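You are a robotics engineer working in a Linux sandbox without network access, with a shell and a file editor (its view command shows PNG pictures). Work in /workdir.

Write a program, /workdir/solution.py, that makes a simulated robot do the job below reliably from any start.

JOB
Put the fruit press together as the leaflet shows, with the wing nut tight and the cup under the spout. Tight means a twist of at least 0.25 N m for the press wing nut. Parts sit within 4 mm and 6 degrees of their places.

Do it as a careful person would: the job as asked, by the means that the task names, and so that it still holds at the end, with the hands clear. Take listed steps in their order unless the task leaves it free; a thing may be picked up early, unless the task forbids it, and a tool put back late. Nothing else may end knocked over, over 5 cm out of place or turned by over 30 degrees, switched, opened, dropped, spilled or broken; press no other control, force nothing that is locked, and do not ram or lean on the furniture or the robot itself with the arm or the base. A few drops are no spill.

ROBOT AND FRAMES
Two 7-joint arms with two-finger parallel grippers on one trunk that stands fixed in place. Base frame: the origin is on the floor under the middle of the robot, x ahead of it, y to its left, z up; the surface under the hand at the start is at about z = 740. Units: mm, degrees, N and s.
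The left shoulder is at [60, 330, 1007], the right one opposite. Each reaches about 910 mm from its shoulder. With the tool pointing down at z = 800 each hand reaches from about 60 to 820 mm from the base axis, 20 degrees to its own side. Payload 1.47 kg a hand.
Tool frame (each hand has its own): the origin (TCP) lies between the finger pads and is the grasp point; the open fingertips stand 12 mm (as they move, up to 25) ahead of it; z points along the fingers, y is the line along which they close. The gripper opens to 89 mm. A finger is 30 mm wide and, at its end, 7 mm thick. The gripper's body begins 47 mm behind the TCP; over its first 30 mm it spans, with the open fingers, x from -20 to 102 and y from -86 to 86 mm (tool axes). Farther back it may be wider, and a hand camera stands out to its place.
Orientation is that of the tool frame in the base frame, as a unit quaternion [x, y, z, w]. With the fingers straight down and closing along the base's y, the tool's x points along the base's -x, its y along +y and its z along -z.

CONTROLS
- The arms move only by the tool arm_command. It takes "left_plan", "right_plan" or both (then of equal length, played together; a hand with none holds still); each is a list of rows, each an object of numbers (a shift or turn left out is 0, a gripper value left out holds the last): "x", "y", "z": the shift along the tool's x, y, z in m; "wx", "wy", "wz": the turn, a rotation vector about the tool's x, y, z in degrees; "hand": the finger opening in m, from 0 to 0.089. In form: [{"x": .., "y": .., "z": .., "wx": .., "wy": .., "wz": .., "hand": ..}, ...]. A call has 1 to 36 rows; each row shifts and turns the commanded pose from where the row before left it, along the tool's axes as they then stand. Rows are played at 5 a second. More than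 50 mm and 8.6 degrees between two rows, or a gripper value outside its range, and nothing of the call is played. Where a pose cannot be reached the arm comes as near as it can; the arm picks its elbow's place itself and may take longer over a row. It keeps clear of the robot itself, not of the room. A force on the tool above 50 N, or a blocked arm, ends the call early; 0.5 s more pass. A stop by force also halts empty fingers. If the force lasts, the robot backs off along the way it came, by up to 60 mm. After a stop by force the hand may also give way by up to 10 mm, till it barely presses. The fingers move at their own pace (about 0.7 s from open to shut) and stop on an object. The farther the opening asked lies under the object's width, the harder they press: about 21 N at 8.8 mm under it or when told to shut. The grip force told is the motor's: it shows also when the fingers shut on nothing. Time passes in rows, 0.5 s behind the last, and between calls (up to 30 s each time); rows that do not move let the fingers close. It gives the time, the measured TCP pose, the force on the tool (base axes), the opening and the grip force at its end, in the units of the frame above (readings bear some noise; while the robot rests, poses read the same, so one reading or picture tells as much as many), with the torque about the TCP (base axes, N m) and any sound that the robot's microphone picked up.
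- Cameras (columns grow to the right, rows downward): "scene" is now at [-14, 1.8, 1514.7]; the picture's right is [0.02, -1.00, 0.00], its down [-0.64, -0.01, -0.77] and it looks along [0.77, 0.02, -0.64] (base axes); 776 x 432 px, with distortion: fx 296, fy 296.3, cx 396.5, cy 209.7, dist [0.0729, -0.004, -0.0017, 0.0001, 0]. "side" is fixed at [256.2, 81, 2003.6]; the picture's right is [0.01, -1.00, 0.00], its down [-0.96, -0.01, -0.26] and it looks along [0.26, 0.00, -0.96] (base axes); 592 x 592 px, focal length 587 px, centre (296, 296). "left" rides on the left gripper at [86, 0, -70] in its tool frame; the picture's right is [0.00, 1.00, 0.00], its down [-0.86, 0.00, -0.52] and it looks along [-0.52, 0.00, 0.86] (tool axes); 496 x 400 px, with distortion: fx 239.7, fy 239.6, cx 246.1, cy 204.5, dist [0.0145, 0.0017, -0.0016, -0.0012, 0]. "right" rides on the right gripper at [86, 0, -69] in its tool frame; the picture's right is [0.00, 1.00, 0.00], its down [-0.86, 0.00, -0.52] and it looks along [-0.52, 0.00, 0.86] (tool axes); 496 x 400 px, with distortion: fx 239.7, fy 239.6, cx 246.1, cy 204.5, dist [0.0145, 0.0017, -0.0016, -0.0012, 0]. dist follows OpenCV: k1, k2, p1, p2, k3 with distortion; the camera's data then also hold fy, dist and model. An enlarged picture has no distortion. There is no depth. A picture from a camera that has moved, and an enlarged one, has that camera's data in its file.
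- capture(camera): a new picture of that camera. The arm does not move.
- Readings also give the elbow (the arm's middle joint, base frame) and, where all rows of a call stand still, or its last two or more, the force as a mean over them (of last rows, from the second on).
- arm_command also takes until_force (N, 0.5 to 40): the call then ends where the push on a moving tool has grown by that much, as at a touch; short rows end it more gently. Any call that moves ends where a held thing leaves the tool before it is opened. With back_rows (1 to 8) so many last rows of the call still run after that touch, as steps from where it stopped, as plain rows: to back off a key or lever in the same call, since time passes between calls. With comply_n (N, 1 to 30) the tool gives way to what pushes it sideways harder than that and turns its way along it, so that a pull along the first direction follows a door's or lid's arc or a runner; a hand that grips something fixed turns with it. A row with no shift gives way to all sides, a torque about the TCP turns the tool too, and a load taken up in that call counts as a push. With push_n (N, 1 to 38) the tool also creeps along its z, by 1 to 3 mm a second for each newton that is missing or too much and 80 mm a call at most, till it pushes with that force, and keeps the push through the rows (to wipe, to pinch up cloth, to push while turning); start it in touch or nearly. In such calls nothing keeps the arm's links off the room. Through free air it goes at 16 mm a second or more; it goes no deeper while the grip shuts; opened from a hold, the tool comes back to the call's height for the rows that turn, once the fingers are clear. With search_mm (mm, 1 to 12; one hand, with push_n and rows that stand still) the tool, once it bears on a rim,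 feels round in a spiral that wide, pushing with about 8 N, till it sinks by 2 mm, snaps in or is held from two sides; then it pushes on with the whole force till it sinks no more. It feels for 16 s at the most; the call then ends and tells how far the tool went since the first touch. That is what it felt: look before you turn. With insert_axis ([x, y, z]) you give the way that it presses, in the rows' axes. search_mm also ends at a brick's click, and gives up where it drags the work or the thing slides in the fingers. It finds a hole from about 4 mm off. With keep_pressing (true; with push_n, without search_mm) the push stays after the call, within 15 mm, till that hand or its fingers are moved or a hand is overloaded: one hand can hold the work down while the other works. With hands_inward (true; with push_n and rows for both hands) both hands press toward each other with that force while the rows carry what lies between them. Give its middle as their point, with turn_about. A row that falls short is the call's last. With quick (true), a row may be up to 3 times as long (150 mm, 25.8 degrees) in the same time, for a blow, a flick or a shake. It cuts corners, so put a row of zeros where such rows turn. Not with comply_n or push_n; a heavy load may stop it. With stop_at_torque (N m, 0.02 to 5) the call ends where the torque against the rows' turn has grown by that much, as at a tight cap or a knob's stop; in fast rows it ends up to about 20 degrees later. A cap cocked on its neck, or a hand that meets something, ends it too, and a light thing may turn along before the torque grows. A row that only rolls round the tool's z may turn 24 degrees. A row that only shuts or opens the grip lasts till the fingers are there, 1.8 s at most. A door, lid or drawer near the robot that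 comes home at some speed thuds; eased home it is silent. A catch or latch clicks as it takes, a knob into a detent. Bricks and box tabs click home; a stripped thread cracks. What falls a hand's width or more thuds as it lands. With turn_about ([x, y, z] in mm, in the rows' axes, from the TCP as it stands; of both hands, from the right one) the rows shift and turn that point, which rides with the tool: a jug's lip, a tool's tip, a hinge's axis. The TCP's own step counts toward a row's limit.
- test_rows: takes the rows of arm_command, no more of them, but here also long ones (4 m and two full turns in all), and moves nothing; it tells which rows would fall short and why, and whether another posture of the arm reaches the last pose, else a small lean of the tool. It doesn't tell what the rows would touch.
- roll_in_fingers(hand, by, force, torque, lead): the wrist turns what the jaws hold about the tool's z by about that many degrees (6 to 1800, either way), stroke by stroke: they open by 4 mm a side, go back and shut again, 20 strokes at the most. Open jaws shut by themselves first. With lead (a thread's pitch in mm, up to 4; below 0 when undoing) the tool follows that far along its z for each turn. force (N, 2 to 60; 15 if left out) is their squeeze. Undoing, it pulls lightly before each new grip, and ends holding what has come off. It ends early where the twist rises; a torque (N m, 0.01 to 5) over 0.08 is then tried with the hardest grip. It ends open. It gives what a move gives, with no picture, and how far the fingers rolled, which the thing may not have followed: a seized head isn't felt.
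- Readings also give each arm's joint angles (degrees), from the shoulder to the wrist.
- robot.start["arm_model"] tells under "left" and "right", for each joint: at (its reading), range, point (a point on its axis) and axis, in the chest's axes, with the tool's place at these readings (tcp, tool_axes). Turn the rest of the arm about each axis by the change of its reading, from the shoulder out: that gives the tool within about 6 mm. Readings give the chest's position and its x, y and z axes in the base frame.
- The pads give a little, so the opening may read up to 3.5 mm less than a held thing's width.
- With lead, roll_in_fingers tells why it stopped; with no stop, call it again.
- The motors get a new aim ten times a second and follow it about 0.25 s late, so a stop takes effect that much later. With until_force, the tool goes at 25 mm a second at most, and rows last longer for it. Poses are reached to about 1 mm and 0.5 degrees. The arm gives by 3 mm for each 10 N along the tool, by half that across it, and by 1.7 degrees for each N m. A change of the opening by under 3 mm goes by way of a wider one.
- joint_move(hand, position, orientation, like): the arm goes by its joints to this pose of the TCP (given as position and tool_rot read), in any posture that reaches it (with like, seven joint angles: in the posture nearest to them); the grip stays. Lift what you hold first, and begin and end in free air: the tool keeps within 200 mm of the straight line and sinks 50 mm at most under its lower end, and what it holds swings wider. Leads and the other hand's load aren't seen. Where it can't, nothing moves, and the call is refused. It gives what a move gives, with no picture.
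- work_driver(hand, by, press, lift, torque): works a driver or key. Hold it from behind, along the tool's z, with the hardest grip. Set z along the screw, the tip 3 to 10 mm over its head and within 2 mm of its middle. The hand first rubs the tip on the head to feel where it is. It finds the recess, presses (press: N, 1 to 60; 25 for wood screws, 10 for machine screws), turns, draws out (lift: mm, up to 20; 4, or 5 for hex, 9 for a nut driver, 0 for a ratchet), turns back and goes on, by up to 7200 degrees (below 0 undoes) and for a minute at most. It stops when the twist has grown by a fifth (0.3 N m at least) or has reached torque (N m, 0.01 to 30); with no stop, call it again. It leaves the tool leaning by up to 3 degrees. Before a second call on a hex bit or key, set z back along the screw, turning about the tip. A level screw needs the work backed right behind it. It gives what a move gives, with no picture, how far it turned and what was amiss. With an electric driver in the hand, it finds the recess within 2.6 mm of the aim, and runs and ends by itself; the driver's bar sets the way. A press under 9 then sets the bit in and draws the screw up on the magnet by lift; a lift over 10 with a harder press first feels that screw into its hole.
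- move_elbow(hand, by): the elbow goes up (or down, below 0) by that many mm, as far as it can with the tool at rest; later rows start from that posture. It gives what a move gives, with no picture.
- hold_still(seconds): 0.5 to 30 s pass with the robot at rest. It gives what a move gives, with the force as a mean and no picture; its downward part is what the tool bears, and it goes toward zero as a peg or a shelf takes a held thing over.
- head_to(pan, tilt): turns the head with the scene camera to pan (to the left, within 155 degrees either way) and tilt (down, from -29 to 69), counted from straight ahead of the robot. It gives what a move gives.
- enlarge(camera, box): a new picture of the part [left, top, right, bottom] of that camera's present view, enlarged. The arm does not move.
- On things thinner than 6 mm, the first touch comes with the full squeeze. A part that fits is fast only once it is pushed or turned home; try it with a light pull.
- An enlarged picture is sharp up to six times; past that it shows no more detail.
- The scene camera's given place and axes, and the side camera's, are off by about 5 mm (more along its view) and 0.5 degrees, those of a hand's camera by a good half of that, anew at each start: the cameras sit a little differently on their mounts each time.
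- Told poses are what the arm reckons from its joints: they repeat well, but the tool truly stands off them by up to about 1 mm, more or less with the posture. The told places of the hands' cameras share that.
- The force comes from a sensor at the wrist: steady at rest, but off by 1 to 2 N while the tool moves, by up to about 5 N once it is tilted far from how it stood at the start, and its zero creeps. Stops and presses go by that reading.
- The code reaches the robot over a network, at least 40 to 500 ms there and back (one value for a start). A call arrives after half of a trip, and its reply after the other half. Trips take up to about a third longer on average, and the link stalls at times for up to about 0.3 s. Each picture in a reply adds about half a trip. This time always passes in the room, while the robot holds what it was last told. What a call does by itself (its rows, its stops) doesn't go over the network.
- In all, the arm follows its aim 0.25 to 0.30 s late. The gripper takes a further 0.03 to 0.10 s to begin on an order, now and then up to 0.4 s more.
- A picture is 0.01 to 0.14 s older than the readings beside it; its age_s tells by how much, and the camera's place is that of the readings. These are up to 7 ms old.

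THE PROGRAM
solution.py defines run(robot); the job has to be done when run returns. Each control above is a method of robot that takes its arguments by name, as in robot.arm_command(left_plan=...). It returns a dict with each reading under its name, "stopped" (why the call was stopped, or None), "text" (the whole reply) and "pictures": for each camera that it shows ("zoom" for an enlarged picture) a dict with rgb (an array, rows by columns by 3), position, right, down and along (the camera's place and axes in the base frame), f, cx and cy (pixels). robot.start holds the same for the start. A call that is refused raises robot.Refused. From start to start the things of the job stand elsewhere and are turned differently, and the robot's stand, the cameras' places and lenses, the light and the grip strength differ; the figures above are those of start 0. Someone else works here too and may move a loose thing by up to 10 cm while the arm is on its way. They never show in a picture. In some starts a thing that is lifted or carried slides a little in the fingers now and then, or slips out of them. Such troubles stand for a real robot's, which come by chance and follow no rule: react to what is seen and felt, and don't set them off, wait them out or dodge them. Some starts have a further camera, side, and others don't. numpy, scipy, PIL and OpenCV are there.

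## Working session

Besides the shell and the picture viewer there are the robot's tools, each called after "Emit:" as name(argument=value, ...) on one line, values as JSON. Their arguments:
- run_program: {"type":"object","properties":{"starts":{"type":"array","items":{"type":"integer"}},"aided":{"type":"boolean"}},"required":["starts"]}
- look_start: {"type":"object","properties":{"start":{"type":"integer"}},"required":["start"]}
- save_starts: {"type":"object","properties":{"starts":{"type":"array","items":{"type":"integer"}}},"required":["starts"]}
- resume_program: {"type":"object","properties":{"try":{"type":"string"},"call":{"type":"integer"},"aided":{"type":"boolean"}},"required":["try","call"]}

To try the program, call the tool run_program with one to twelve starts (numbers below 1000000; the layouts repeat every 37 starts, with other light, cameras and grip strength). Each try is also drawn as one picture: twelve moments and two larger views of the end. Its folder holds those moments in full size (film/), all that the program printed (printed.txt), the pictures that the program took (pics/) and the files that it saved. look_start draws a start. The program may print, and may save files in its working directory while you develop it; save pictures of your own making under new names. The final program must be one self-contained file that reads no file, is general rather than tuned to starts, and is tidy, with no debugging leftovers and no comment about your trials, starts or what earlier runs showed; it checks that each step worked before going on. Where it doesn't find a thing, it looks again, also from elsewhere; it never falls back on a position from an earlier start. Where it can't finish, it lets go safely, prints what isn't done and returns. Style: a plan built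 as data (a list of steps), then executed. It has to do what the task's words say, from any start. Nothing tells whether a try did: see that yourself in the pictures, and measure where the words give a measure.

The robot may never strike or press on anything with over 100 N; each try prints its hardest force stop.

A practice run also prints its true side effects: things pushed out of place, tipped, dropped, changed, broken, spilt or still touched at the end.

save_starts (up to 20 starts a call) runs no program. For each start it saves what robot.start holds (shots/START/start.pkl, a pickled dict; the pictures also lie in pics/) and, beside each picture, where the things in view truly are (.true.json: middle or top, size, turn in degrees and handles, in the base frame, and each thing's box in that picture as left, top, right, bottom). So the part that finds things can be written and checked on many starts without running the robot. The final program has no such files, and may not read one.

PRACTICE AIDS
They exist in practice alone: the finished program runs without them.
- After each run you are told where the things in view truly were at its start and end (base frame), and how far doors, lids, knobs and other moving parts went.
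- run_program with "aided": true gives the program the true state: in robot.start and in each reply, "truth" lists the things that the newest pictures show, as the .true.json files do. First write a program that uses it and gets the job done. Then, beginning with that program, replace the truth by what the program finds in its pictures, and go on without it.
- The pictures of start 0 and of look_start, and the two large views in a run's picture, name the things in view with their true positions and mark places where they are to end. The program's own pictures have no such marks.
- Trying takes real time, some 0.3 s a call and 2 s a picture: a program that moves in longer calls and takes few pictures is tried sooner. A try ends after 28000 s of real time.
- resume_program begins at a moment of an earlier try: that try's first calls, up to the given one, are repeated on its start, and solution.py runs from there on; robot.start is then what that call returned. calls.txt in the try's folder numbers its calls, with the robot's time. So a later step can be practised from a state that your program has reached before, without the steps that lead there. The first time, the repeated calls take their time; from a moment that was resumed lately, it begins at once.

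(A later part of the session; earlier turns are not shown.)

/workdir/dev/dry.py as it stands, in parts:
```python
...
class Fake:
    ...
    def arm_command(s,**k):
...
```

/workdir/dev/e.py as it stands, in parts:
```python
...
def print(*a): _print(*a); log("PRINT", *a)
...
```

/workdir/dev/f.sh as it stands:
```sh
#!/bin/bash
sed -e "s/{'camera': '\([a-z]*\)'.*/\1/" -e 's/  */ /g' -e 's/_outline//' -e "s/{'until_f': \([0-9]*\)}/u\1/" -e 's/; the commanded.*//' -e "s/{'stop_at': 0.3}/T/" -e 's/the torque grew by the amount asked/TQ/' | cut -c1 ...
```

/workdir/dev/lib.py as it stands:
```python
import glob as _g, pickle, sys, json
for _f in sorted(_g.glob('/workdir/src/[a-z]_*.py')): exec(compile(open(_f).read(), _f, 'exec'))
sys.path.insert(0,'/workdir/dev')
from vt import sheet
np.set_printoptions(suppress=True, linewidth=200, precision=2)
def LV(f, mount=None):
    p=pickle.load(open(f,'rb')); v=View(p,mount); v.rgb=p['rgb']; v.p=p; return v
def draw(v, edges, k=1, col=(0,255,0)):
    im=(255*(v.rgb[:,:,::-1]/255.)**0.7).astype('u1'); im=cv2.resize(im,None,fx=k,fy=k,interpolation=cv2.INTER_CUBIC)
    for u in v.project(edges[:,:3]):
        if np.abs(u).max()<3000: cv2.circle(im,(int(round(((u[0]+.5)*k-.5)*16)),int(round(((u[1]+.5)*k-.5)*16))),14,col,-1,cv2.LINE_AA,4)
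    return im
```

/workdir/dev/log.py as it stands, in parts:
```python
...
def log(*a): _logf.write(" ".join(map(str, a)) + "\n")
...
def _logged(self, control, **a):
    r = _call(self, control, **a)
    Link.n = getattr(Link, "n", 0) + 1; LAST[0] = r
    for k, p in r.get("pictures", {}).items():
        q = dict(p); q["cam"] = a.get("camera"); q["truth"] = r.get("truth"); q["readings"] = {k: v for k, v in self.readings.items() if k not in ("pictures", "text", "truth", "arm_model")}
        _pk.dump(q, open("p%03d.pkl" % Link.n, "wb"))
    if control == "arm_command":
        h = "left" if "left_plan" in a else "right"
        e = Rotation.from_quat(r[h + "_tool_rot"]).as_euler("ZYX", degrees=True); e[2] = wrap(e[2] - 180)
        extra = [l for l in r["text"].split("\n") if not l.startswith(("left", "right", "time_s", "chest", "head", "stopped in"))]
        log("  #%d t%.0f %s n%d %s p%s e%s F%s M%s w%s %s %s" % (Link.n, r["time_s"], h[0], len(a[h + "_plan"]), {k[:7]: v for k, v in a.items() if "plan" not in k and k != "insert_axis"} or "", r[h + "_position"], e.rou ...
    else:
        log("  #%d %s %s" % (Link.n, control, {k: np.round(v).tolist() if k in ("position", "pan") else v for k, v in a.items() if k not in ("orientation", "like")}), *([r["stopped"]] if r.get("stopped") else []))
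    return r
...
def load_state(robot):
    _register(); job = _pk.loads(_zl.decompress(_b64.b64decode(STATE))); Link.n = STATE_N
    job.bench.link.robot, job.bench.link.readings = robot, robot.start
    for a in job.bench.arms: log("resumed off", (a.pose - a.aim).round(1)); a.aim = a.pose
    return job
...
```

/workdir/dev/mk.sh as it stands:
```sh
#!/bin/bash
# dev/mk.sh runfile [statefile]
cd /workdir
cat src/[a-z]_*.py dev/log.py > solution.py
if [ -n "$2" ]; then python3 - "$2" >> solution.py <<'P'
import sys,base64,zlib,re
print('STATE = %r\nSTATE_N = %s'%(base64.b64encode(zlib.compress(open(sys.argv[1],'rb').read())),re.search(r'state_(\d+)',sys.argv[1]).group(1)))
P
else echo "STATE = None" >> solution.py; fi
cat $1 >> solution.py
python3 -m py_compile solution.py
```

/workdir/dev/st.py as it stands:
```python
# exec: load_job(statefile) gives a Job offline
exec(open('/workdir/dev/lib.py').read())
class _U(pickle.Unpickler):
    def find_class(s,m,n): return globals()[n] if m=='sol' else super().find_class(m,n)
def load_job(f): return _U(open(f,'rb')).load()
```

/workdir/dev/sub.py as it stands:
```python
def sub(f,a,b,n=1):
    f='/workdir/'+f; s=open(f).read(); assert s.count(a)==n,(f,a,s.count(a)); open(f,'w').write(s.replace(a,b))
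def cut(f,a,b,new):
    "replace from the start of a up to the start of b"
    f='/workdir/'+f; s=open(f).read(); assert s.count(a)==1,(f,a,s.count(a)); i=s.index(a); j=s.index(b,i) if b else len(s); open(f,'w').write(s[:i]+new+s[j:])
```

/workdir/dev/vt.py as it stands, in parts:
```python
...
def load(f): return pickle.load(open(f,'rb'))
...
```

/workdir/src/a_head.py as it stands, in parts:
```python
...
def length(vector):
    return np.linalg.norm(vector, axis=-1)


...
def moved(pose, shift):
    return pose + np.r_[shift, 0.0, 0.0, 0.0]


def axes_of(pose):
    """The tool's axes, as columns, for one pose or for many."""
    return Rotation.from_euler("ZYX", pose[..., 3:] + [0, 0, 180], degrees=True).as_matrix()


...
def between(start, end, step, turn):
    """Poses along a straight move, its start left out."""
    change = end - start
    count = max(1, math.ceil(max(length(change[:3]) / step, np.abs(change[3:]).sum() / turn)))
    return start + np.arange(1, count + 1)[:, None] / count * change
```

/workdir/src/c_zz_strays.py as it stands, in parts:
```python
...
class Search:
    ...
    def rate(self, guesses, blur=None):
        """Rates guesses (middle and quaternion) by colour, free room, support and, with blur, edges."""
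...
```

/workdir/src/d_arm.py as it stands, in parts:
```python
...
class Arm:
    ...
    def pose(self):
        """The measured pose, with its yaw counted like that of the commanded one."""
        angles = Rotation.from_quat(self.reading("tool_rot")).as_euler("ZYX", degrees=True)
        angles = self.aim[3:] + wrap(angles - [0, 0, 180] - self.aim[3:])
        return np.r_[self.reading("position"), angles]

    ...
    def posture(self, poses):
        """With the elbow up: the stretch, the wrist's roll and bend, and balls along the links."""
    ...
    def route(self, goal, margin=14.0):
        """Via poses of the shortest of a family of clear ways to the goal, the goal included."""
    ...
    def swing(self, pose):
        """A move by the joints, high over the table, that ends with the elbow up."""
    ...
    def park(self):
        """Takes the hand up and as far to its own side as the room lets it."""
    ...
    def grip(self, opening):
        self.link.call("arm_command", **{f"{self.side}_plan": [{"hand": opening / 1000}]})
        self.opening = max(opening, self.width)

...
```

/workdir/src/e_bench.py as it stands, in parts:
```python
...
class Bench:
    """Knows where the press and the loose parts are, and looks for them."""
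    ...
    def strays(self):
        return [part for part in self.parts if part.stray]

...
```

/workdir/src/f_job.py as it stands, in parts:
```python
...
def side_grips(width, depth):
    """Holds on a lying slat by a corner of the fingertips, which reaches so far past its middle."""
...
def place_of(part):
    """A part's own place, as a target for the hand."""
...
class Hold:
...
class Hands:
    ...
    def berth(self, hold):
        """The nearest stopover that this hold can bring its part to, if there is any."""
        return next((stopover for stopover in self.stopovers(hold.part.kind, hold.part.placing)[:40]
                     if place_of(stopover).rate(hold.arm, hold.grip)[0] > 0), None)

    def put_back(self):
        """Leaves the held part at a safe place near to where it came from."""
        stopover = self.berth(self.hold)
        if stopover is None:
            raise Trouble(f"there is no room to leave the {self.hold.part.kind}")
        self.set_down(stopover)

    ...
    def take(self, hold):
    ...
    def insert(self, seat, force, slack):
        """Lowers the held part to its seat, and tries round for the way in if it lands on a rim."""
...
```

```bash
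cd /workdir && sed -n '/== put spacer 3 on the spindle$/,/#129/p' runs/026_start78/log.txt | grep -v "capture\|enlarge" | dev/f.sh 170; grep -n "left the tool" runs/023*/log.txt runs/02[12]*/log.txt | grep "#" | dev/f.sh 200; sed -n '253,259p;340,349p;376,383p;410,426p' runs/026_start75/log.txt | dev/f.sh 170
```

```text
== put spacer 3 on the spindle
 #72 t158 r n22 p[416.4, -609.4, 856.0] e[70.2 0.2 -0.1] F[0.2, 0.2, 0.6] M[-0.03, 0.03, 0.0] w72.5 
 fit spacer [ 419.9 -606.4 740. 0. 0. 0. ] moved [-0.9 -0.9 0. 0. ] share 0.83
 #74 t160 r n3 p[421.9, -604.2, 804.5] e[ 69.9 -12. -0.1] F[-0.1, 0.0, 0.5] M[-0.01, 0.0, -0.01] w76.3 
 fit spacer [ 420.1 -606.4 740. 0. 0. 0. ] moved [0.1 0. 0. 0. ] share 0.69
 #76 t162 r n8 u4 p[421.3, -603.8, 769.2] e[ 69.9 -12. -0.1] F[0.2, -0.2, 0.4] M[0.04, 0.03, 0.01] w76.3 
 #77 t164 r n1 p[420.8, -604.0, 769.8] e[ 69.9 -12. -0. ] F[0.1, 0.0, 0.4] M[-0.03, 0.05, 0.0] w50.4 
 #78 t165 r n3 p[420.7, -603.5, 814.7] e[ 69.9 -12. -0. ] F[0.2, 0.2, -0.2] M[-0.02, 0.03, 0.0] w50.4 
 #79 t170 r n17 p[396.5, -446.7, 1020.5] e[ 0. -11.9 -0.1] F[0.5, 1.0, 1.1] M[-0.11, 0.08, -0.06] w0.0 row 14: the held thing left the tool
PRINT put spacer 3 on the spindle: the right hand did not arrive: stopped in row 14 (right hand): the held thing left the tool
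 #80 t171 r n1 p[396.3, -448.3, 1019.4] e[ -0.1 -11.8 0. ] F[0.2, 0.1, 0.4] M[-0.01, 0.04, -0.02] w0.0 
 #81 t172 r n1 p[396.3, -448.3, 1019.4] e[ -0.1 -11.8 0. ] F[0.2, 0.2, 0.5] M[-0.02, 0.04, -0.02] w61.2 
 #82 t173 r n2 p[396.2, -448.4, 1049.4] e[ -0.1 -11.8 0. ] F[0.4, 0.4, 0.4] M[-0.05, 0.08, -0.03] w61.2 
 #83 t175 r n4 p[392.4, -330.5, 1039.1] e[-0.2 -0.2 -0.2] F[0.3, 0.0, 0.5] M[0.0, 0.06, 0.0] w61.2 
 #84 move_elbow {'hand': 'right', 'by': 200.0}
 fit tray [ 392.3 -329.5 740. 86.7 0. 0. ] moved [-0.5 -0.1 0. -0. ] share 0.84
 #86 t181 r n18 p[396.8, -449.0, 1019.2] e[-134.6 0.1 -0.2] F[0.0, 0.2, 0.4] M[-0.04, 0.01, 0.0] w88.8 
 #88 t185 r n16 p[396.5, -448.8, 1019.0] e[-19.2 0.2 -0. ] F[0.3, 0.2, 0.4] M[-0.03, 0.05, 0.0] w88.8 
 #90 t189 r n16 p[396.2, -449.0, 1018.7] e[95.5 0.2 0. ] F[0.3, 0.2, 0.6] M[-0.03, 0.05, 0.01] w88.8 
 #92 t201 r n33 p[314.8, -525.6, 1018.9] e[-152.6 0.2 0.1] F[0.1, 0.3, 0.7] M[-0.05, 0.02, 0.01] w88.8 
 #94 t205 r n16 p[314.9, -525.4, 1018.5] e[-37.4 0.4 0.1] F[0.3, 0.3, 0.6] M[-0.04, 0.05, 0.0] w88.8 
 #96 t210 r n16 p[314.7, -525.7, 1018.6] e[77.9 0. 0.2] F[0.4, 0.4, 0.7] M[-0.06, 0.06, 0.01] w88.8 
 #97 move_elbow {'hand': 'right', 'by': 200.0}
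 STRAY #98 [314.3, -524.7, 739.2, 84.7, -0.5, 0.5] -> [ 314.2 -524.2 740. 85.7 -0.3 0.5] share 0.88 tilt 1 | truth spacer block [-1.7 -0.3 -0. ] 0
 #99 t215 r n16 p[314.8, -524.3, 855.1] e[-40. 0.2 0.3] F[0.3, 0.3, 0.6] M[-0.04, 0.05, -0.01] w88.8 
 fit spacer [ 314.7 -524.3 740. 0. 0. 0. ] moved [ 0.5 -0.1 0. 0. ] share 0.81
 #101 t217 r n4 p[311.8, -522.0, 804.2] e[-40. 19.9 -0.1] F[0.5, 0.2, 0.5] M[-0.02, 0.06, 0.05] w76.0 
 fit spacer [ 314.6 -524. 740. 0. 0. 0. ] moved [-0.1 0.4 0. 0. ] share 0.85
 #103 t220 r n7 u4 p[312.8, -522.5, 771.0] e[-40. 19.8 -0.1] F[0.3, 0.0, 1.1] M[-0.03, 0.0, 0.04] w76.0 
 #104 t221 r n1 p[312.4, -522.2, 771.3] e[-40. 19.9 -0.1] F[0.3, 0.1, 0.6] M[-0.01, 0.04, 0.04] w51.1 
 #105 t223 r n3 p[311.6, -521.8, 815.6] e[-40. 19.9 -0.1] F[0.3, 0.4, 0.1] M[-0.05, 0.03, 0.05] w51.1 
 #106 t227 r n11 p[389.1, -394.9, 1020.5] e[-0.1 19.7 -0.1] F[0.5, 0.5, 0.8] M[-0.07, 0.02, 0.07] w60.0 ['heard: thud']
DROP spacer [ 389. -395. 1020.]
 #107 t228 r n1 p[389.5, -395.0, 1046.1] e[-0.2 19.5 -0. ] F[0.2, 0.2, 0.8] M[-0.02, 0.0, 0.05] w60.0 
PRINT put spacer 3 on the spindle: the right hand did not arrive: a held thing left the tool
 #108 t229 r n1 p[389.6, -394.9, 1046.0] e[-0.2 19.6 -0. ] F[0.3, 0.3, 0.6] M[-0.04, 0.02, 0.05] w0.0 
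 #109 t230 r n1 p[389.6, -394.9, 1046.0] e[-0.2 19.6 -0. ] F[0.2, 0.2, 0.6] M[-0.03, 0.0, 0.04] w61.2 
 #110 t232 r n2 p[389.5, -395.0, 1075.4] e[-0.2 19.6 -0. ] F[0.3, 0.3, 0.4] M[-0.05, 0.03, 0.05] w61.2 
 #111 t233 r n4 p[392.8, -329.7, 1040.2] e[0.3 0.3 0. ] F[0.2, 0.2, 0.6] M[-0.03, 0.04, 0.0] w61.2 
 #112 move_elbow {'hand': 'right', 'by': 200.0}
 fit tray [ 392.2 -329.3 740. 86.6 0. 0. ] moved [-0.6 0.2 0. -0.1] share 0.83
 #114 t239 r n17 p[389.7, -395.4, 1019.3] e[-126.1 0.2 -0.3] F[0.1, 0.3, 0.6] M[-0.05, 0.02, 0.0] w88.8 
 #115 move_elbow {'hand': 'right', 'by': 200.0}
 #117 t245 r n16 p[389.5, -394.9, 1018.9] e[-11.3 0.2 -0.1] F[0.1, 0.2, 0.6] M[-0.02, 0.01, 0.0] w88.8 
 #119 t249 r n16 p[389.9, -395.1, 1019.1] e[104. 0.1 -0.1] F[0.3, 0.2, 0.7] M[-0.03, 0.05, 0.01] w88.8 
 #120 move_elbow {'hand': 'right', 'by': 200.0}
 #122 t264 r n32 p[407.5, -490.1, 1019.1] e[-139.9 0.1 0. ] F[0.2, 0.1, 0.4] M[-0.01, 0.03, 0.0] w88.8 
 #124 t268 r n16 p[407.7, -490.1, 1018.8] e[-24.8 0.1 -0.2] F[0.0, 0.1, 0.8] M[-0.01, -0.01, 0.0] w88.8 
 #126 t272 r n16 p[407.9, -489.9, 1019.5] e[90.3 0.1 0.1] F[0.2, 0.1, 0.8] M[-0.02, 0.03, 0.0] w88.8 
 STRAY #127 [408.0, -491.4, 739.4, 124.3, 3.3, 0.7] -> [ 406.8 -489.9 739.9 124.7 -0.7 0.5] share 0.87 tilt 1 | truth spacer block [-1. 0. -0.1] 0
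 #128 t274 r n4 p[407.6, -490.4, 1129.4] e[90.2 0.1 0.1] F[0.3, 0.1, 0.9] M[-0.02, 0.06, -0.01] w88.8 
 #129 joint_move {'hand': 'right', 'position': [187.0, -602.0, 1200.0]}
runs/023_start40/log.txt:438: #323 t767 l n4 p[449.8, 115.5, 992.5] e[-68.1 0. -0.2] F[-0.2, 0.5, -0.2] M[-0.08, -0.03, 0.0] w46.0 row 4: the held thing left the tool
runs/023_start43/log.txt:436: #321 t731 l n4 p[411.0, 260.0, 992.9] e[-34.3 0.1 -0. ] F[0.1, 0.0, 0.0] M[-0.01, 0.01, -0.02] w45.6 row 4: the held thing left the tool
runs/023_start45/log.txt:454: #339 t800 l n4 p[407.2, 201.3, 992.1] e[-42.6 -0.1 0. ] F[0.8, 0.5, 0.1] M[-0.07, 0.15, -0.01] w46.0 row 4: the held thing left the tool
runs/023_start48/log.txt:175: #126 t284 l n14 p[454.0, 284.9, 1056.8] e[63.2 -0.2 0. ] F[-0.4, -0.3, 1.1] M[0.02, -0.06, -0.01] w0.0 row 9: the held thing left the tool
runs/023_start50/log.txt:427: #312 t743 l n4 p[441.7, 312.6, 992.4] e[-19. 0. 0.] F[1.2, 1.1, 0.2] M[-0.19, 0.18, 0.0] w46.1 row 4: the held thing left the tool
runs/021_start0/log.txt:490: #359 t819 l n9 p[618.8, 169.0, 991.9] e[-32.2 -0.2 0.1] F[0.0, 0.4, 0.5] M[-0.08, 0.01, 0.01] w45.6 row 3: the held thing left the tool
runs/021_start0/log.txt:498: #366 t831 l n9 p[618.3, 169.1, 991.8] e[-41.8 0.2 -0.2] F[-0.1, 0.6, 0.2] M[-0.1, -0.01, 0.01] w45.6 row 3: the held thing left the tool
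runs/021_start0/log.txt:512: #379 t855 l n9 p[618.0, 167.5, 991.3] e[-51.4 0.2 -0.2] F[-0.2, 0.6, 0.8] M[-0.1, -0.02, 0.01] w45.6 row 3: the held thing left the tool
runs/021_start0/log.txt:526: #392 t877 l n9 p[619.1, 167.7, 994.0] e[-58.3 -0.3 0.2] F[-0.2, 0.7, 0.4] M[-0.12, -0.01, 0.01] w45.6 row 3: the held thing left the tool
runs/021_start0/log.txt:540: #405 t901 l n9 p[618.8, 168.8, 992.7] e[-61.3 -0.2 0.1] F[-0.2, 0.5, 0.5] M[-0.08, -0.01, 0.0] w45.6 row 4: the held thing left the tool
runs/021_start12/log.txt:433: #310 t762 l n9 p[459.6, 309.9, 992.9] e[-18.6 0.1 -0. ] F[0.3, -0.2, -0.6] M[0.0, 0.04, 0.01] w45.2 row 3: the held thing left the tool
runs/021_start12/log.txt:441: #317 t774 l n9 p[459.3, 309.7, 992.8] e[-33.4 -0.3 0.1] F[0.4, 0.0, -0.5] M[-0.02, 0.07, 0.01] w45.2 row 3: the held thing left the tool
runs/021_start12/log.txt:456: #331 t801 l n9 p[459.8, 309.1, 994.4] e[-42.8 -0.2 0.3] F[0.4, 0.0, -0.7] M[-0.05, 0.06, 0.0] w48.8 row 4: the held thing left the tool
runs/021_start12/log.txt:470: #344 t826 l n9 p[460.7, 309.6, 992.2] e[-49.2 -0.1 -0.2] F[0.3, -0.1, -0.4] M[-0.02, 0.05, 0.0] w45.6 row 4: the held thing left the tool
runs/021_start12/log.txt:484: #357 t851 l n9 p[459.9, 309.1, 993.2] e[123.2 -0.2 -0.4] F[1.1, 0.4, -0.4] M[-0.09, 0.16, 0.01] w47.2 row 3: the held thing left the tool
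runs/021_start5/log.txt:440: #317 t759 l n9 p[504.9, 184.6, 992.1] e[-31.4 0.1 -0. ] F[0.5, -1.0, 0.0] M[0.17, 0.07, -0.03] w45.2 row 3: the held thing left the tool
runs/021_start5/log.txt:448: #324 t771 l n9 p[504.9, 184.1, 993.4] e[-41.6 -0.3 -0. ] F[0.2, 0.0, -0.1] M[0.01, 0.03, -0.04] w45.2 row 4: the held thing left the tool
runs/021_start5/log.txt:463: #338 t795 l n9 p[506.1, 184.7, 992.7] e[-52.2 -0.3 -0. ] F[0.4, -0.6, 0.1] M[0.09, 0.04, -0.03] w48.5 row 4: the held thing left the tool
runs/021_start5/log.txt:476: #350 t816 l n9 p[505.3, 185.1, 992.4] e[-54.8 -0.1 0.1] F[0.2, -0.2, 0.2] M[0.03, 0.03, -0.03] w45.6 row 3: the held thing left the tool
runs/021_start5/log.txt:490: #363 t839 l n9 p[503.7, 183.6, 992.4] e[-62. 0.3 -0. ] F[0.8, -0.3, -0.3] M[0.06, 0.11, -0.03] w45.6 row 4: the held thing left the tool
runs/021_start9/log.txt:527: #402 t1062 r n10 p[672.8, 0.3, 993.0] e[-51.3 -1.6 8.4] F[-0.1, -0.5, 0.2] M[-0.03, 0.0, -0.01] w45.6 row 4: the held thing left the tool
runs/021_start9/log.txt:535: #409 t1082 r n10 p[673.9, -2.0, 991.1] e[113.8 -0.5 -8.7] F[-0.2, -1.4, -0.6] M[-0.04, -0.01, 0.02] w46.0 row 3: the held thing left the tool
runs/021_start9/log.txt:549: #422 t1113 r n10 p[673.7, -4.1, 993.5] e[109.1 -0.6 -8. ] F[-0.2, 0.0, -0.1] M[-0.03, -0.04, -0.02] w45.6 row 4: the held thing left the tool
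runs/022_start41/log.txt:489: #357 t822 r n4 p[395.3, -328.5, 992.3] e[-0.7 0.2 -0.1] F[0.0, -0.1, -0.1] M[-0.01, 0.02, 0.01] w45.2 row 4: the held thing left the tool
runs/022_start44/log.txt:482: #356 t903 r n4 p[665.1, -118.8, 992.5] e[8.4 0.2 0. ] F[-0.3, 1.8, -0.2] M[-0.27, -0.08, 0.0] w45.6 row 4: the held thing left the tool
runs/022_start47/log.txt:477: #348 t769 l n4 p[541.6, 210.0, 992.8] e[-21.7 0. 0. ] F[-0.3, -0.1, -0.8] M[0.02, -0.07, 0.01] w46.0 row 4: the held thing left the tool
runs/022_start55/log.txt:504: #376 t872 l n4 p[671.8, 34.0, 991.9] e[-28.8 -6.3 0.1] F[-0.2, -0.4, -0.5] M[0.06, -0.04, 0.01] w46.0 row 4: the held thing left the tool
STATE 189
 #190 t452 l n36 p[422.2, 137.5, 937.3] e[154. -2.6 -59.5] F[0.3, 0.1, -0.2] M[0.03, 0.02, 0.0] w52.8 
 #191 t453 l n3 p[422.3, 134.9, 868.8] e[153.9 -2.1 -58.7] F[-1.3, -2.2, 9.8] M[-0.24, 0.1, 0.02] w55.6 
 #192 t454 l n2 u10 p[422.4, 140.3, 861.2] e[154.3 -3.2 -60.2] F[-0.1, -0.8, 4.9] M[-0.07, 0.0, 0.02] w55.6 
 #193 t455 l n12 u4 p[422.7, 139.7, 860.0] e[154.5 -3.2 -60. ] F[0.0, -0.9, 4.4] M[-0.04, -0.01, 0.02] w56.0 row 3: TOUCH 
 #194 t456 l n2 p[422.4, 140.7, 863.1] e[154.4 -3.2 -60.2] F[0.1, -0.6, 4.4] M[-0.04, -0.01, 0.01] w55.6 
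PRINT stand slat 2 in its pocket: the fingers met something on their way to the slat
 #261 t628 l n2 p[444.1, 89.0, 896.5] e[-78.2 0.2 0. ] F[0.3, 0.4, -0.5] M[-0.04, 0.06, -0.02] w10.0 
 #262 t632 l n12 p[530.4, -90.1, 1073.0] e[-90.2 0.1 -0.1] F[0.4, 0.4, -0.3] M[-0.04, 0.08, -0.01] w18.0 ['heard: thud']
DROP slat [ 530. -90. 1073.]
 #263 t633 l n1 p[530.3, -90.3, 1096.8] e[-90.2 -0.2 0. ] F[0.3, 0.7, -0.9] M[-0.06, 0.08, -0.03] w18.0 
PRINT stand slat 4 in its pocket: the left hand did not arrive: a held thing left the tool
 #264 t634 l n1 p[530.2, -89.1, 1097.1] e[-90.2 0. -0. ] F[0.3, 0.2, -0.3] M[-0.01, 0.07, -0.02] w0.0 
 #265 t635 l n1 p[530.2, -89.1, 1097.1] e[-90.2 0. -0. ] F[0.3, 0.3, -0.2] M[-0.01, 0.07, -0.02] w18.8 
 #266 t636 l n2 p[529.4, -89.0, 1098.3] e[-90.2 0. -0. ] F[0.3, 0.2, -0.3] M[0.0, 0.07, -0.02] w18.8 
 #267 t637 l n4 u10 p[528.5, -88.7, 1099.5] e[-90.2 0.1 -0.1] F[0.3, 0.3, -0.2] M[-0.02, 0.05, -0.02] w18.8 
PRINT stand slat 4 in its pocket: the left hand did not arrive: it fell short
STATE 289
 #290 t699 l n16 p[437.0, 205.2, 814.5] e[-54.3 -61.5 -17.8] F[0.1, 0.1, -0.2] M[0.0, 0.02, -0.03] w52.8 
 #291 move_elbow {'hand': 'left', 'by': 200.0}
 #292 t702 l n4 u4 p[436.5, 205.4, 794.1] e[-54.1 -60.7 -18. ] F[-0.1, 0.3, -0.2] M[-0.01, 0.01, -0.02] w52.8 
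 #293 t703 l n1 p[438.5, 207.0, 796.0] e[-54.4 -60.9 -17.4] F[1.8, 2.2, 2.1] M[0.0, -0.05, 0.02] w0.0 
 #294 t705 l n1 p[436.8, 205.2, 794.6] e[-54.4 -60.8 -17.7] F[0.0, 0.2, -0.3] M[-0.02, 0.02, -0.04] w52.8 
 #295 t706 l n2 p[437.1, 205.4, 814.6] e[-54.3 -60.7 -17.9] F[-0.1, 0.0, -0.2] M[-0.01, 0.0, -0.02] w52.8 
PRINT stand slat 4 in its pocket: the fingers missed the slat
STATE 317
 #318 t767 l n4 p[489.2, 190.5, 1129.4] e[-17.9 0.1 -0. ] F[0.3, 0.3, -0.1] M[-0.02, 0.06, -0.02] w88.8 
 #319 joint_move {'hand': 'left', 'position': [187.0, 602.0, 1200.0]}
 #320 joint_move {'hand': 'right', 'position': [342.0, 106.0, 1130.0]}
 #321 t775 r n10 p[403.6, 201.9, 812.2] e[-42.1 -49.5 2.6] F[-0.3, -0.4, -0.2] M[0.03, -0.04, 0.05] w52.8 
 #322 t777 r n4 u4 p[403.6, 201.8, 794.8] e[-42.3 -49.4 2.8] F[-0.5, 0.1, 0.0] M[-0.02, -0.06, 0.03] w52.8 
 #323 t778 r n1 p[403.6, 202.1, 794.8] e[-42.7 -49.4 2.8] F[-0.5, 0.1, 0.0] M[0.04, -0.07, 0.07] w29.2 
 #324 t780 r n2 p[403.8, 202.3, 820.5] e[-42.8 -49.4 2.7] F[-0.4, -0.4, -0.2] M[0.05, -0.05, 0.06] w29.2 
 #325 t782 r n36 p[379.5, 162.3, 854.9] e[-42.8 -49.7 2.9] F[1.7, 1.3, 0.6] M[0.03, -0.16, 0.17] w29.2 
 #326 t785 r n13 p[366.1, 167.1, 851.9] e[ -6.7 -23.2 -39.7] F[-0.1, 0.6, 0.0] M[0.03, -0.11, 0.13] w29.2 
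 #327 t786 r n35 u10 p[365.7, 166.7, 852.4] e[ -7.6 -22.7 -39.3] F[0.4, 0.6, 0.5] M[0.0, -0.1, 0.13] w29.2 
PRINT stand slat 4 in its pocket: the right hand did not arrive: it fell short
 #328 t787 r n1 p[365.6, 166.6, 852.4] e[ -7.6 -22.7 -39.3] F[0.3, 0.4, 0.6] M[0.0, -0.1, 0.12] w29.2 
 #329 t789 r n36 p[365.7, 166.7, 853.2] e[ -8.1 -22.8 -39.1] F[0.0, 0.2, -0.3] M[0.02, -0.09, 0.09] w29.2 
 #330 t790 r n3 p[402.7, 136.7, 838.4] e[ -8.2 -22.6 -39.1] F[-0.6, -0.3, 0.0] M[0.05, -0.05, 0.06] w29.2 
 #331 t792 r n34 u10 p[401.2, 135.4, 841.8] e[-22.5 -17. -35.4] F[-0.6, -0.3, -0.2] M[0.04, -0.06, 0.04] w29.2 
PRINT stand slat 4 in its pocket: the right hand did not arrive: it fell short
```

View /workdir/runs/026_start75/film.png

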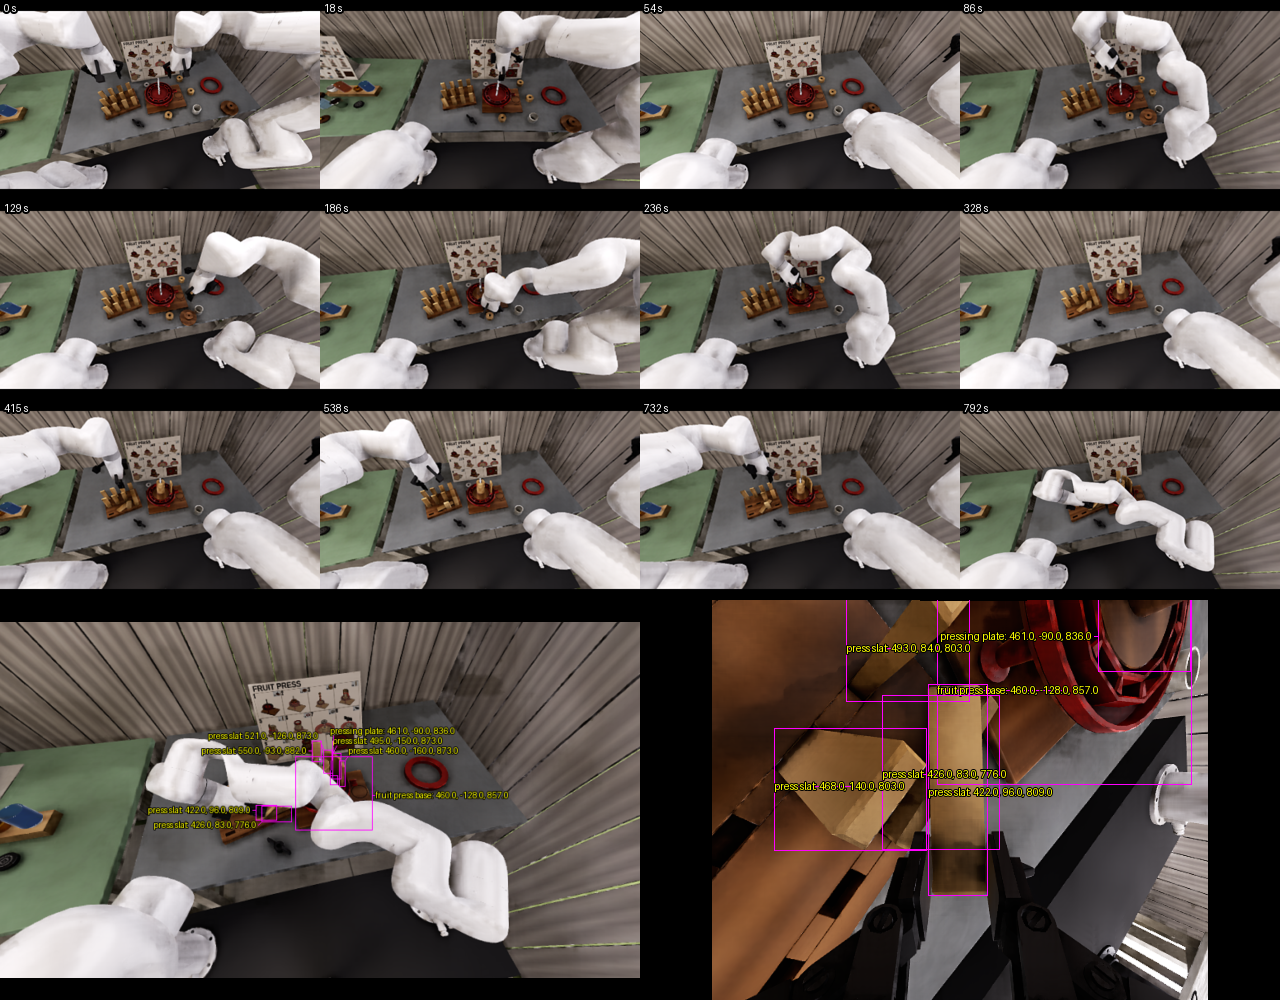

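```bash
cd /workdir && cat > dev/kin.py <<'E'
# true kinematics + min-norm IK (dev only); exec after lib.py
START=pickle.load(open('/workdir/shots/0/start.pkl','rb'))
def fk(side,q,start=START):
    m=start['arm_model'][side]; R=np.eye(3); t=np.zeros(3); P=[]; A=[]
    for p,a,q0,qi in zip(m['point'],m['axis'],m['at'],q):
        p=np.array(p,float); P.append(R@p+t); A.append(R@a); r=Rotation.from_rotvec(np.array(a)*(qi-q0),degrees=True).as_matrix()
        t=R@(p-r@p)+t; R=R@r
    c=np.array(start['chest position']); return R@m['tcp']+t+c, R@np.array(m['tool_axes']).T, np.array(P)+c, np.array(A)
def ik(side,q,pose,n=8):
    q=np.array(q,float); rg=np.array(START['arm_model'][side]['range']); G=axes_of(pose)
    for _ in range(n):
        p,R,P,A=fk(side,q); e=np.r_[(pose[:3]-p)/1000,0.3*Rotation.from_matrix(G@R.T).as_rotvec()]
        J=np.vstack([np.cross(A,p-P).T/1000,0.3*A.T]); q=np.clip(q+np.degrees(J.T@np.linalg.solve(J@J.T+1e-5*np.eye(6),e)),rg[:,0],rg[:,1])
    return q,length(e)*1000
E
cat > tmp/k1.py <<'E'
exec(open('/workdir/dev/st.py').read()); exec(open('/workdir/dev/kin.py').read())
print(START['arm_model']['right']['range'], fk('right',START['right_joint angles'])[:2])
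job=load_job('runs/026_start75/state_317.pkl'); arm=job.bench.arms[1]
q=START['right_joint angles']; a=np.array([517.9,-4.2,1018.8,-180,0,0.]); 
pts=[[342,106,1130,-42,0,0],[403.6,201.9,812.2,-42.1,-49.5,2.6],[403.8,202.3,820.5,-42.8,-49.4,2.7]]
q=[38,30,0,90,0,70,0]; q,_=ik('right',q,np.array(pts[0],float),50); a=np.array(pts[0],float)
for b in pts[1:]:
    for p in between(a,np.array(b,float),40,10):
        q,e=ik('right',q,p); s,r,bd,balls=arm.posture(p[None]); print(p.round(),q.round(),'%.0f'%e,'model',s.round(),r.round(),bd.round())
    a=p
E
python3 tmp/k1.py; sed -n '325,327p' runs/026_start75/calls.txt | cut -c1-300
```

```text
[[-175.0, 175.0], [-116.0, 118.0], [-175.0, 175.0], [-3.0, 181.0], [-175.0, 175.0], [-95.0, 178.0], [-175.0, 175.0]] (array([ 518.22,   -4.15, 1019.11]), array([[-1.,  0.,  0.],
       [ 0.,  1., -0.],
       [-0., -0., -1.]]))
[ 349.  117. 1095.  -42.   -6.    0.] [ 61.  12.  -2.  81.  -5.  88. 102.] 0 model [568.] [-102.] [88.]
[ 356.  127. 1059.  -42.  -11.    1.] [ 63.  15.  -2.  83. -10.  84. 105.] 0 model [561.] [-105.] [84.]
[ 363.  138. 1024.  -42.  -16.    1.] [ 65.  18.  -2.  85. -16.  81. 108.] 0 model [558.] [-109.] [81.]
[369. 149. 989. -42. -22.   1.] [ 67.  23.  -2.  85. -21.  79. 112.] 0 model [557.] [-113.] [79.]
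[376. 159. 953. -42. -28.   1.] [ 70.  28.  -3.  84. -26.  78. 116.] 0 model [561.] [-117.] [78.]
[383. 170. 918. -42. -33.   2.] [ 72.  34.  -4.  81. -30.  77. 120.] 0 model [568.] [-121.] [78.]
[390. 181. 883. -42. -38.   2.] [ 74.  41.  -6.  77. -33.  78. 123.] 0 model [579.] [-124.] [79.]
[397. 191. 848. -42. -44.   2.] [ 76.  49.  -7.  71. -36.  79. 125.] 0 model [593.] [-127.] [81.]
[404. 202. 812. -42. -50.   3.] [ 78.  59.  -9.  63. -39.  82. 126.] 0 model [611.] [-129.] [85.]
[404. 202. 820. -43. -49.   3.] [ 77.  58.  -9.  62. -38.  83. 126.] 0 model [613.] [-128.] [86.]
325 782.4 s arm_command
326 784.8 s arm_command
327 785.7 s arm_command
```

```bash
cd /workdir && grep "#32[5-9] \|#33[01] " runs/026_start75/log.txt | cut -c1-400; cat > tmp/k2.py <<'E'
exec(open('/workdir/dev/st.py').read()); exec(open('/workdir/dev/kin.py').read())
job=load_job('runs/026_start75/state_331.pkl'); arm=job.bench.arms[1]; H=job.hands; h=H.hold
print(h.grip, h.part, arm.aim); s=H.berth(h); T=place_of(s); m,y=T.rate(arm,h.grip); seat=h.grip.pose(T.foot,y); print(s,m,y,seat)
arm.aim=np.array([403.8,202.3,820.5,-42.8,-49.4,2.7]); goal=moved(seat,T.shifts[-1]); R=arm.route(goal); print(R)
q=np.array([77,58,-9,62,-38,83,126.]); a=arm.aim
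for b in R:
    for p in between(a,b,40,16):
        q,e=ik('right',q,p); s,r,bd,balls=arm.posture(p[None]); print(p.round(),q.round(),'%.0f'%e,'model',s.round(),r.round(),bd.round())
    a=b
E
python3 tmp/k2.py
```

```text
  #325 t782 r n36  p[379.5, 162.3, 854.9] e[-42.8 -49.7   2.9] F[1.7, 1.3, 0.6] M[0.03, -0.16, 0.17] w29.2  
  #326 t785 r n13  p[366.1, 167.1, 851.9] e[ -6.7 -23.2 -39.7] F[-0.1, 0.6, 0.0] M[0.03, -0.11, 0.13] w29.2  
  #327 t786 r n35 {'until_f': 10} p[365.7, 166.7, 852.4] e[ -7.6 -22.7 -39.3] F[0.4, 0.6, 0.5] M[0.0, -0.1, 0.13] w29.2  
  #328 t787 r n1  p[365.6, 166.6, 852.4] e[ -7.6 -22.7 -39.3] F[0.3, 0.4, 0.6] M[0.0, -0.1, 0.12] w29.2  
  #329 t789 r n36  p[365.7, 166.7, 853.2] e[ -8.1 -22.8 -39.1] F[0.0, 0.2, -0.3] M[0.02, -0.09, 0.09] w29.2  
  #330 t790 r n3  p[402.7, 136.7, 838.4] e[ -8.2 -22.6 -39.1] F[-0.6, -0.3, 0.0] M[0.05, -0.05, 0.06] w29.2  
  #331 t792 r n34 {'until_f': 10} p[401.2, 135.4, 841.8] e[-22.5 -17.  -35.4] F[-0.6, -0.3, -0.2] M[0.04, -0.06, 0.04] w29.2  
Grip(offset=array([ 25.5 ,   0.  , 111.24]), lean=np.float64(40.074229552292465), width=29, low=np.float64(81.43079649003074), skew=90) Part(kind='slat', placing=array([489.13, 131.33, 768.3 ,  49.73,  -1.91, -89.47]), slot=None, stray=True) [401.2  135.4  841.8  337.46 -16.96 -35.37]
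Part(kind='slat', placing=array([430.73, 147.23, 746.  , 101.92,   0.  ,   0.  ]), slot=(-30, 66, 6.0), stray=False) 19.53451470659359 191.92237894383805 [405.78 141.96 857.24 191.92  40.07   0.  ]
[array([365.83, 143.49, 870.5 , -42.8 , -49.4 ,   2.7 ]), array([405.78, 141.96, 933.24, 191.92,  40.07,   0.  ]), array([405.78, 141.96, 883.24, 191.92,  40.07,   0.  ])]
[391. 183. 837. -43. -49.   3.] [ 79.  51.  -9.  72. -39.  81. 128.] 0 model [592.] [-131.] [84.]
[378. 163. 854. -43. -49.   3.] [ 80.  45.  -9.  80. -40.  80. 130.] 0 model [571.] [-132.] [83.]
[366. 143. 870. -43. -49.   3.] [ 81.  39.  -9.  87. -40.  80. 131.] 0 model [551.] [-133.] [83.]
[368. 143. 873. -32. -45.   3.] [ 79.  31.  -7.  99. -44.  68. 126.] 0 model [514.] [-128.] [70.]
[370. 143. 876. -20. -41.   2.] [ 76.  24.  -6. 107. -48.  57. 120.] 0 model [482.] [-121.] [58.]
[372. 143. 879.  -9. -37.   2.] [ 72.  19.  -6. 114. -49.  46. 110.] 0 model [456.] [-111.] [47.]
[373. 143. 882.   2. -32.   2.] [ 67.  16.  -4. 118. -46.  37.  96.] 0 model [438.] [-98.] [37.]
[375. 143. 885.  13. -28.   2.] [ 62.  14.  -2. 121. -39.  30.  78.] 0 model [426.] [-80.] [30.]
[377. 143. 888.  24. -24.   2.] [ 55.  13.   3. 122. -27.  27.  56.] 0 model [423.] [-56.] [26.]
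[379. 143. 891.  35. -20.   2.] [ 49.  13.   8. 120. -15.  28.  33.] 0 model [430.] [-31.] [28.]
[381. 143. 894.  47. -15.   2.] [ 44.  15.  12. 117.  -7.  34.  14.] 0 model [446.] [-10.] [34.]
[383. 143. 897.  58. -11.   2.] [ 41.  17.  15. 111.  -3.  41.  -1.] 0 model [466.] [5.] [41.]
[385. 143. 900.  69.  -7.   1.] [ 40.  20.  17. 105.  -3.  49. -12.] 0 model [489.] [17.] [49.]
[387. 143. 903.  80.  -3.   1.] [ 39.  23.  18.  99.  -6.  57. -22.] 0 model [511.] [27.] [57.]
[389. 143. 906.  91.   2.   1.] [ 40.  26.  19.  94.  -9.  64. -30.] 0 model [530.] [36.] [64.]
[391. 143. 909. 103.   6.   1.] [ 41.  28.  20.  89. -13.  70. -39.] 0 model [544.] [44.] [69.]
[392. 142. 912. 114.  10.   1.] [ 42.  30.  20.  86. -18.  73. -46.] 0 model [553.] [53.] [72.]
[394. 142. 915. 125.  15.   1.] [ 44.  30.  21.  86. -24.  75. -54.] 0 model [554.] [60.] [72.]
[396. 142. 918. 136.  19.   1.] [ 45.  29.  21.  88. -29.  74. -61.] 0 model [547.] [67.] [71.]
[398. 142. 921. 147.  23.   1.] [ 45.  27.  22.  92. -35.  71. -68.] 0 model [534.] [74.] [67.]
[400. 142. 924. 158.  27.   0.] [ 45.  24.  22.  98. -40.  65. -74.] 0 model [514.] [79.] [61.]
[402. 142. 927. 170.  32.   0.] [ 44.  20.  23. 105. -46.  58. -79.] 0 model [489.] [83.] [54.]
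[404. 142. 930. 181.  36.   0.] [ 42.  16.  22. 112. -53.  49. -83.] 0 model [461.] [86.] [45.]
[406. 142. 933. 192.  40.   0.] [ 40.  12.  21. 118. -62.  38. -85.] 0 model [433.] [87.] [35.]
[406. 142. 908. 192.  40.   0.] [ 41.  15.  20. 119. -66.  37. -81.] 0 model [431.] [82.] [33.]
[406. 142. 883. 192.  40.   0.] [ 42.  17.  19. 119. -70.  36. -76.] 0 model [429.] [77.] [32.]
```

```bash
cd /workdir && python3 - <<'E'
import sys; sys.path.insert(0,'dev')
from sub import *
sub('dev/log.py','''if not l.startswith(("left", "right", "time_s", "chest", "head", "stopped in"))]''','''if not l.startswith(("left_", "right_", "time_s", "chest", "head", "stopped in"))]
        if abs(e[1]) + abs(e[2]) > 42: extra.append(np.round(r[h + "_joint angles"]).astype(int).tolist())''')
E
cat > tmp/e3.py <<'E'
def run(robot):
    job = load_state(robot); H = job.hands; part = job.bench.strays()[0]
    grip = [g for g in side_grips(29, 3.3) if g.lean == 40 and g.low > 70][0]
    hold = Hold(job.bench.arms[1], part, grip); H.take(hold)
    try: H.put_back()
    except Trouble as t: log(t)
E
dev/mk.sh tmp/e3.py runs/026_start75/state_317.pkl
```

```text
(no output)
```

Emit:
resume_program(try="026_start75", call=317, aided=true)

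```text
start 75: the program crashed; ended at 774 s after 6 calls; force stops 0; side effects: press slat2 is still touched; press plate is still touched; picture: runs/027_start75/film.png
truly, at the start (base frame, mm): fruit press base middle [460.0, -128.0, 857.0], turned -90.0 degrees; press slat middle [406.0, 264.0, 803.0], turned -78.0 degrees; press slat middle [418.0, 206.0, 803.0], turned -78.0 degrees; press slat middle [431.0, 147.0, 803.0], turned -78.0 degrees; press slat middle [443.0, 88.0, 803.0], turned -78.0 degrees; press slat middle [471.0, 278.0, 803.0], turned -78.0 degrees; press slat middle [483.0, 219.0, 803.0], turned -78.0 degrees; press slat middle [495.0, 161.0, 803.0], turned -78.0 degrees; press slat middle [508.0, 102.0, 803.0], turned -78.0 degrees; press slat middle [535.0, 292.0, 803.0], turned -78.0 degrees; press slat middle [548.0, 233.0, 803.0], turned -78.0 degrees; press slat middle [560.0, 174.0, 803.0], turned -78.0 degrees; press slat middle [572.0, 116.0, 803.0], turned -78.0 degrees; pressing plate middle [275.0, -552.0, 760.0], turned -68.0 degrees; spacer block middle [310.0, -121.0, 755.0], turned 178.0 degrees; spacer block middle [468.0, -339.0, 755.0], turned -25.0 degrees
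truly, at the end (base frame, mm): fruit press base middle [460.0, -128.0, 857.0], turned -90.0 degrees; press slat middle [460.0, -160.0, 873.0], turned 0.0 degrees; press slat middle [446.0, 214.0, 805.0], turned -74.0 degrees; press slat middle [460.0, 157.0, 803.0], turned -74.0 degrees; press slat middle [530.0, -90.0, 873.0], turned -90.0 degrees; press slat middle [495.0, -150.0, 873.0], turned 30.0 degrees; press slat middle [520.0, -125.0, 873.0], turned -120.0 degrees; press slat middle [523.0, 174.0, 803.0], turned -74.0 degrees; press slat middle [540.0, 116.0, 803.0], turned -74.0 degrees; press slat middle [553.0, 308.0, 803.0], turned -74.0 degrees; press slat middle [570.0, 250.0, 803.0], turned -74.0 degrees; press slat middle [587.0, 192.0, 803.0], turned -74.0 degrees; press slat middle [603.0, 134.0, 803.0], turned -74.0 degrees; pressing plate middle [199.0, -172.0, 760.0], turned 71.0 degrees; spacer block middle [310.0, -121.0, 755.0], turned 178.0 degrees; spacer block middle [468.0, -339.0, 755.0], turned -25.0 degrees
Traceback (most recent call last):
  File "solution.py", line 2187, in run
    hold = Hold(job.bench.arms[1], part, grip); H.take(hold)
                                                ~~~~~~^^^^^^
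  File "solution.py", line 2180, in _logged_take
    return _take(self, hold)
  File "solution.py", line 1679, in take
    raise Trouble(f"the fingers met something on their way to the {part.kind}")
sol.Trouble: the fingers met something on their way to the slat
```

```bash
cd /workdir; cat > tmp/e3.py <<'E'
def run(robot):
    b = Bench(robot); L, R = b.arms; b.room.things.pop("unseen"); L.park(); R.park()
    R.swing(np.array([342, 106, 1130, -42, 0, 0.]))
    P = np.array([[403.6, 201.9, 812.2, -42.1, -49.5, 2.6], [365.83, 143.49, 870.5, -42.8, -49.4, 2.7], [405.78, 141.96, 933.24, 191.92, 40.07, 0]])
    poses = np.vstack([between(a, c, 60, 14) for a, c in itertools.pairwise([R.aim, *P])])
    log(poses.round()); log(robot.test_rows(right_plan=R.rows(poses))["text"])
    P[:, 2] += 170
    for p in P:
        rows = R.rows(between(R.aim, p, 40, 8))[:36]; r = robot.arm_command(right_plan=rows); log(p, r["text"]); b.link.readings = r; R.aim = R.pose
E
dev/mk.sh tmp/e3.py
```

```text
(no output)
```

Emit:
run_program(starts=[75], aided=true)

```text
start 75: the program ran to its end; ended at 26 s after 9 calls; force stops 0; side effects: none; picture: runs/028_start75/film.png
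truly, at the start (base frame, mm): fruit press base middle [460.0, -128.0, 857.0], turned -90.0 degrees; press slat middle [406.0, 264.0, 803.0], turned -78.0 degrees; press slat middle [418.0, 206.0, 803.0], turned -78.0 degrees; press slat middle [431.0, 147.0, 803.0], turned -78.0 degrees; press slat middle [443.0, 88.0, 803.0], turned -78.0 degrees; press slat middle [471.0, 278.0, 803.0], turned -78.0 degrees; press slat middle [483.0, 219.0, 803.0], turned -78.0 degrees; press slat middle [495.0, 161.0, 803.0], turned -78.0 degrees; press slat middle [508.0, 102.0, 803.0], turned -78.0 degrees; press slat middle [535.0, 292.0, 803.0], turned -78.0 degrees; press slat middle [548.0, 233.0, 803.0], turned -78.0 degrees; press slat middle [560.0, 174.0, 803.0], turned -78.0 degrees; press slat middle [572.0, 116.0, 803.0], turned -78.0 degrees; pressing plate middle [275.0, -552.0, 760.0], turned -68.0 degrees; spacer block middle [310.0, -121.0, 755.0], turned 178.0 degrees; spacer block middle [468.0, -339.0, 755.0], turned -25.0 degrees
truly, at the end (base frame, mm): fruit press base middle [460.0, -128.0, 857.0], turned -90.0 degrees; press slat middle [406.0, 264.0, 803.0], turned -78.0 degrees; press slat middle [418.0, 206.0, 803.0], turned -78.0 degrees; press slat middle [431.0, 147.0, 803.0], turned -78.0 degrees; press slat middle [443.0, 88.0, 803.0], turned -78.0 degrees; press slat middle [471.0, 278.0, 803.0], turned -78.0 degrees; press slat middle [483.0, 219.0, 803.0], turned -78.0 degrees; press slat middle [495.0, 161.0, 803.0], turned -78.0 degrees; press slat middle [508.0, 102.0, 803.0], turned -78.0 degrees; press slat middle [535.0, 292.0, 803.0], turned -78.0 degrees; press slat middle [548.0, 233.0, 803.0], turned -78.0 degrees; press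 slat middle [560.0, 174.0, 803.0], turned -78.0 degrees; press slat middle [572.0, 116.0, 803.0], turned -78.0 degrees; pressing plate middle [275.0, -552.0, 760.0], turned -68.0 degrees; spacer block middle [310.0, -121.0, 755.0], turned 178.0 degrees; spacer block middle [468.0, -339.0, 755.0], turned -25.0 degrees
```

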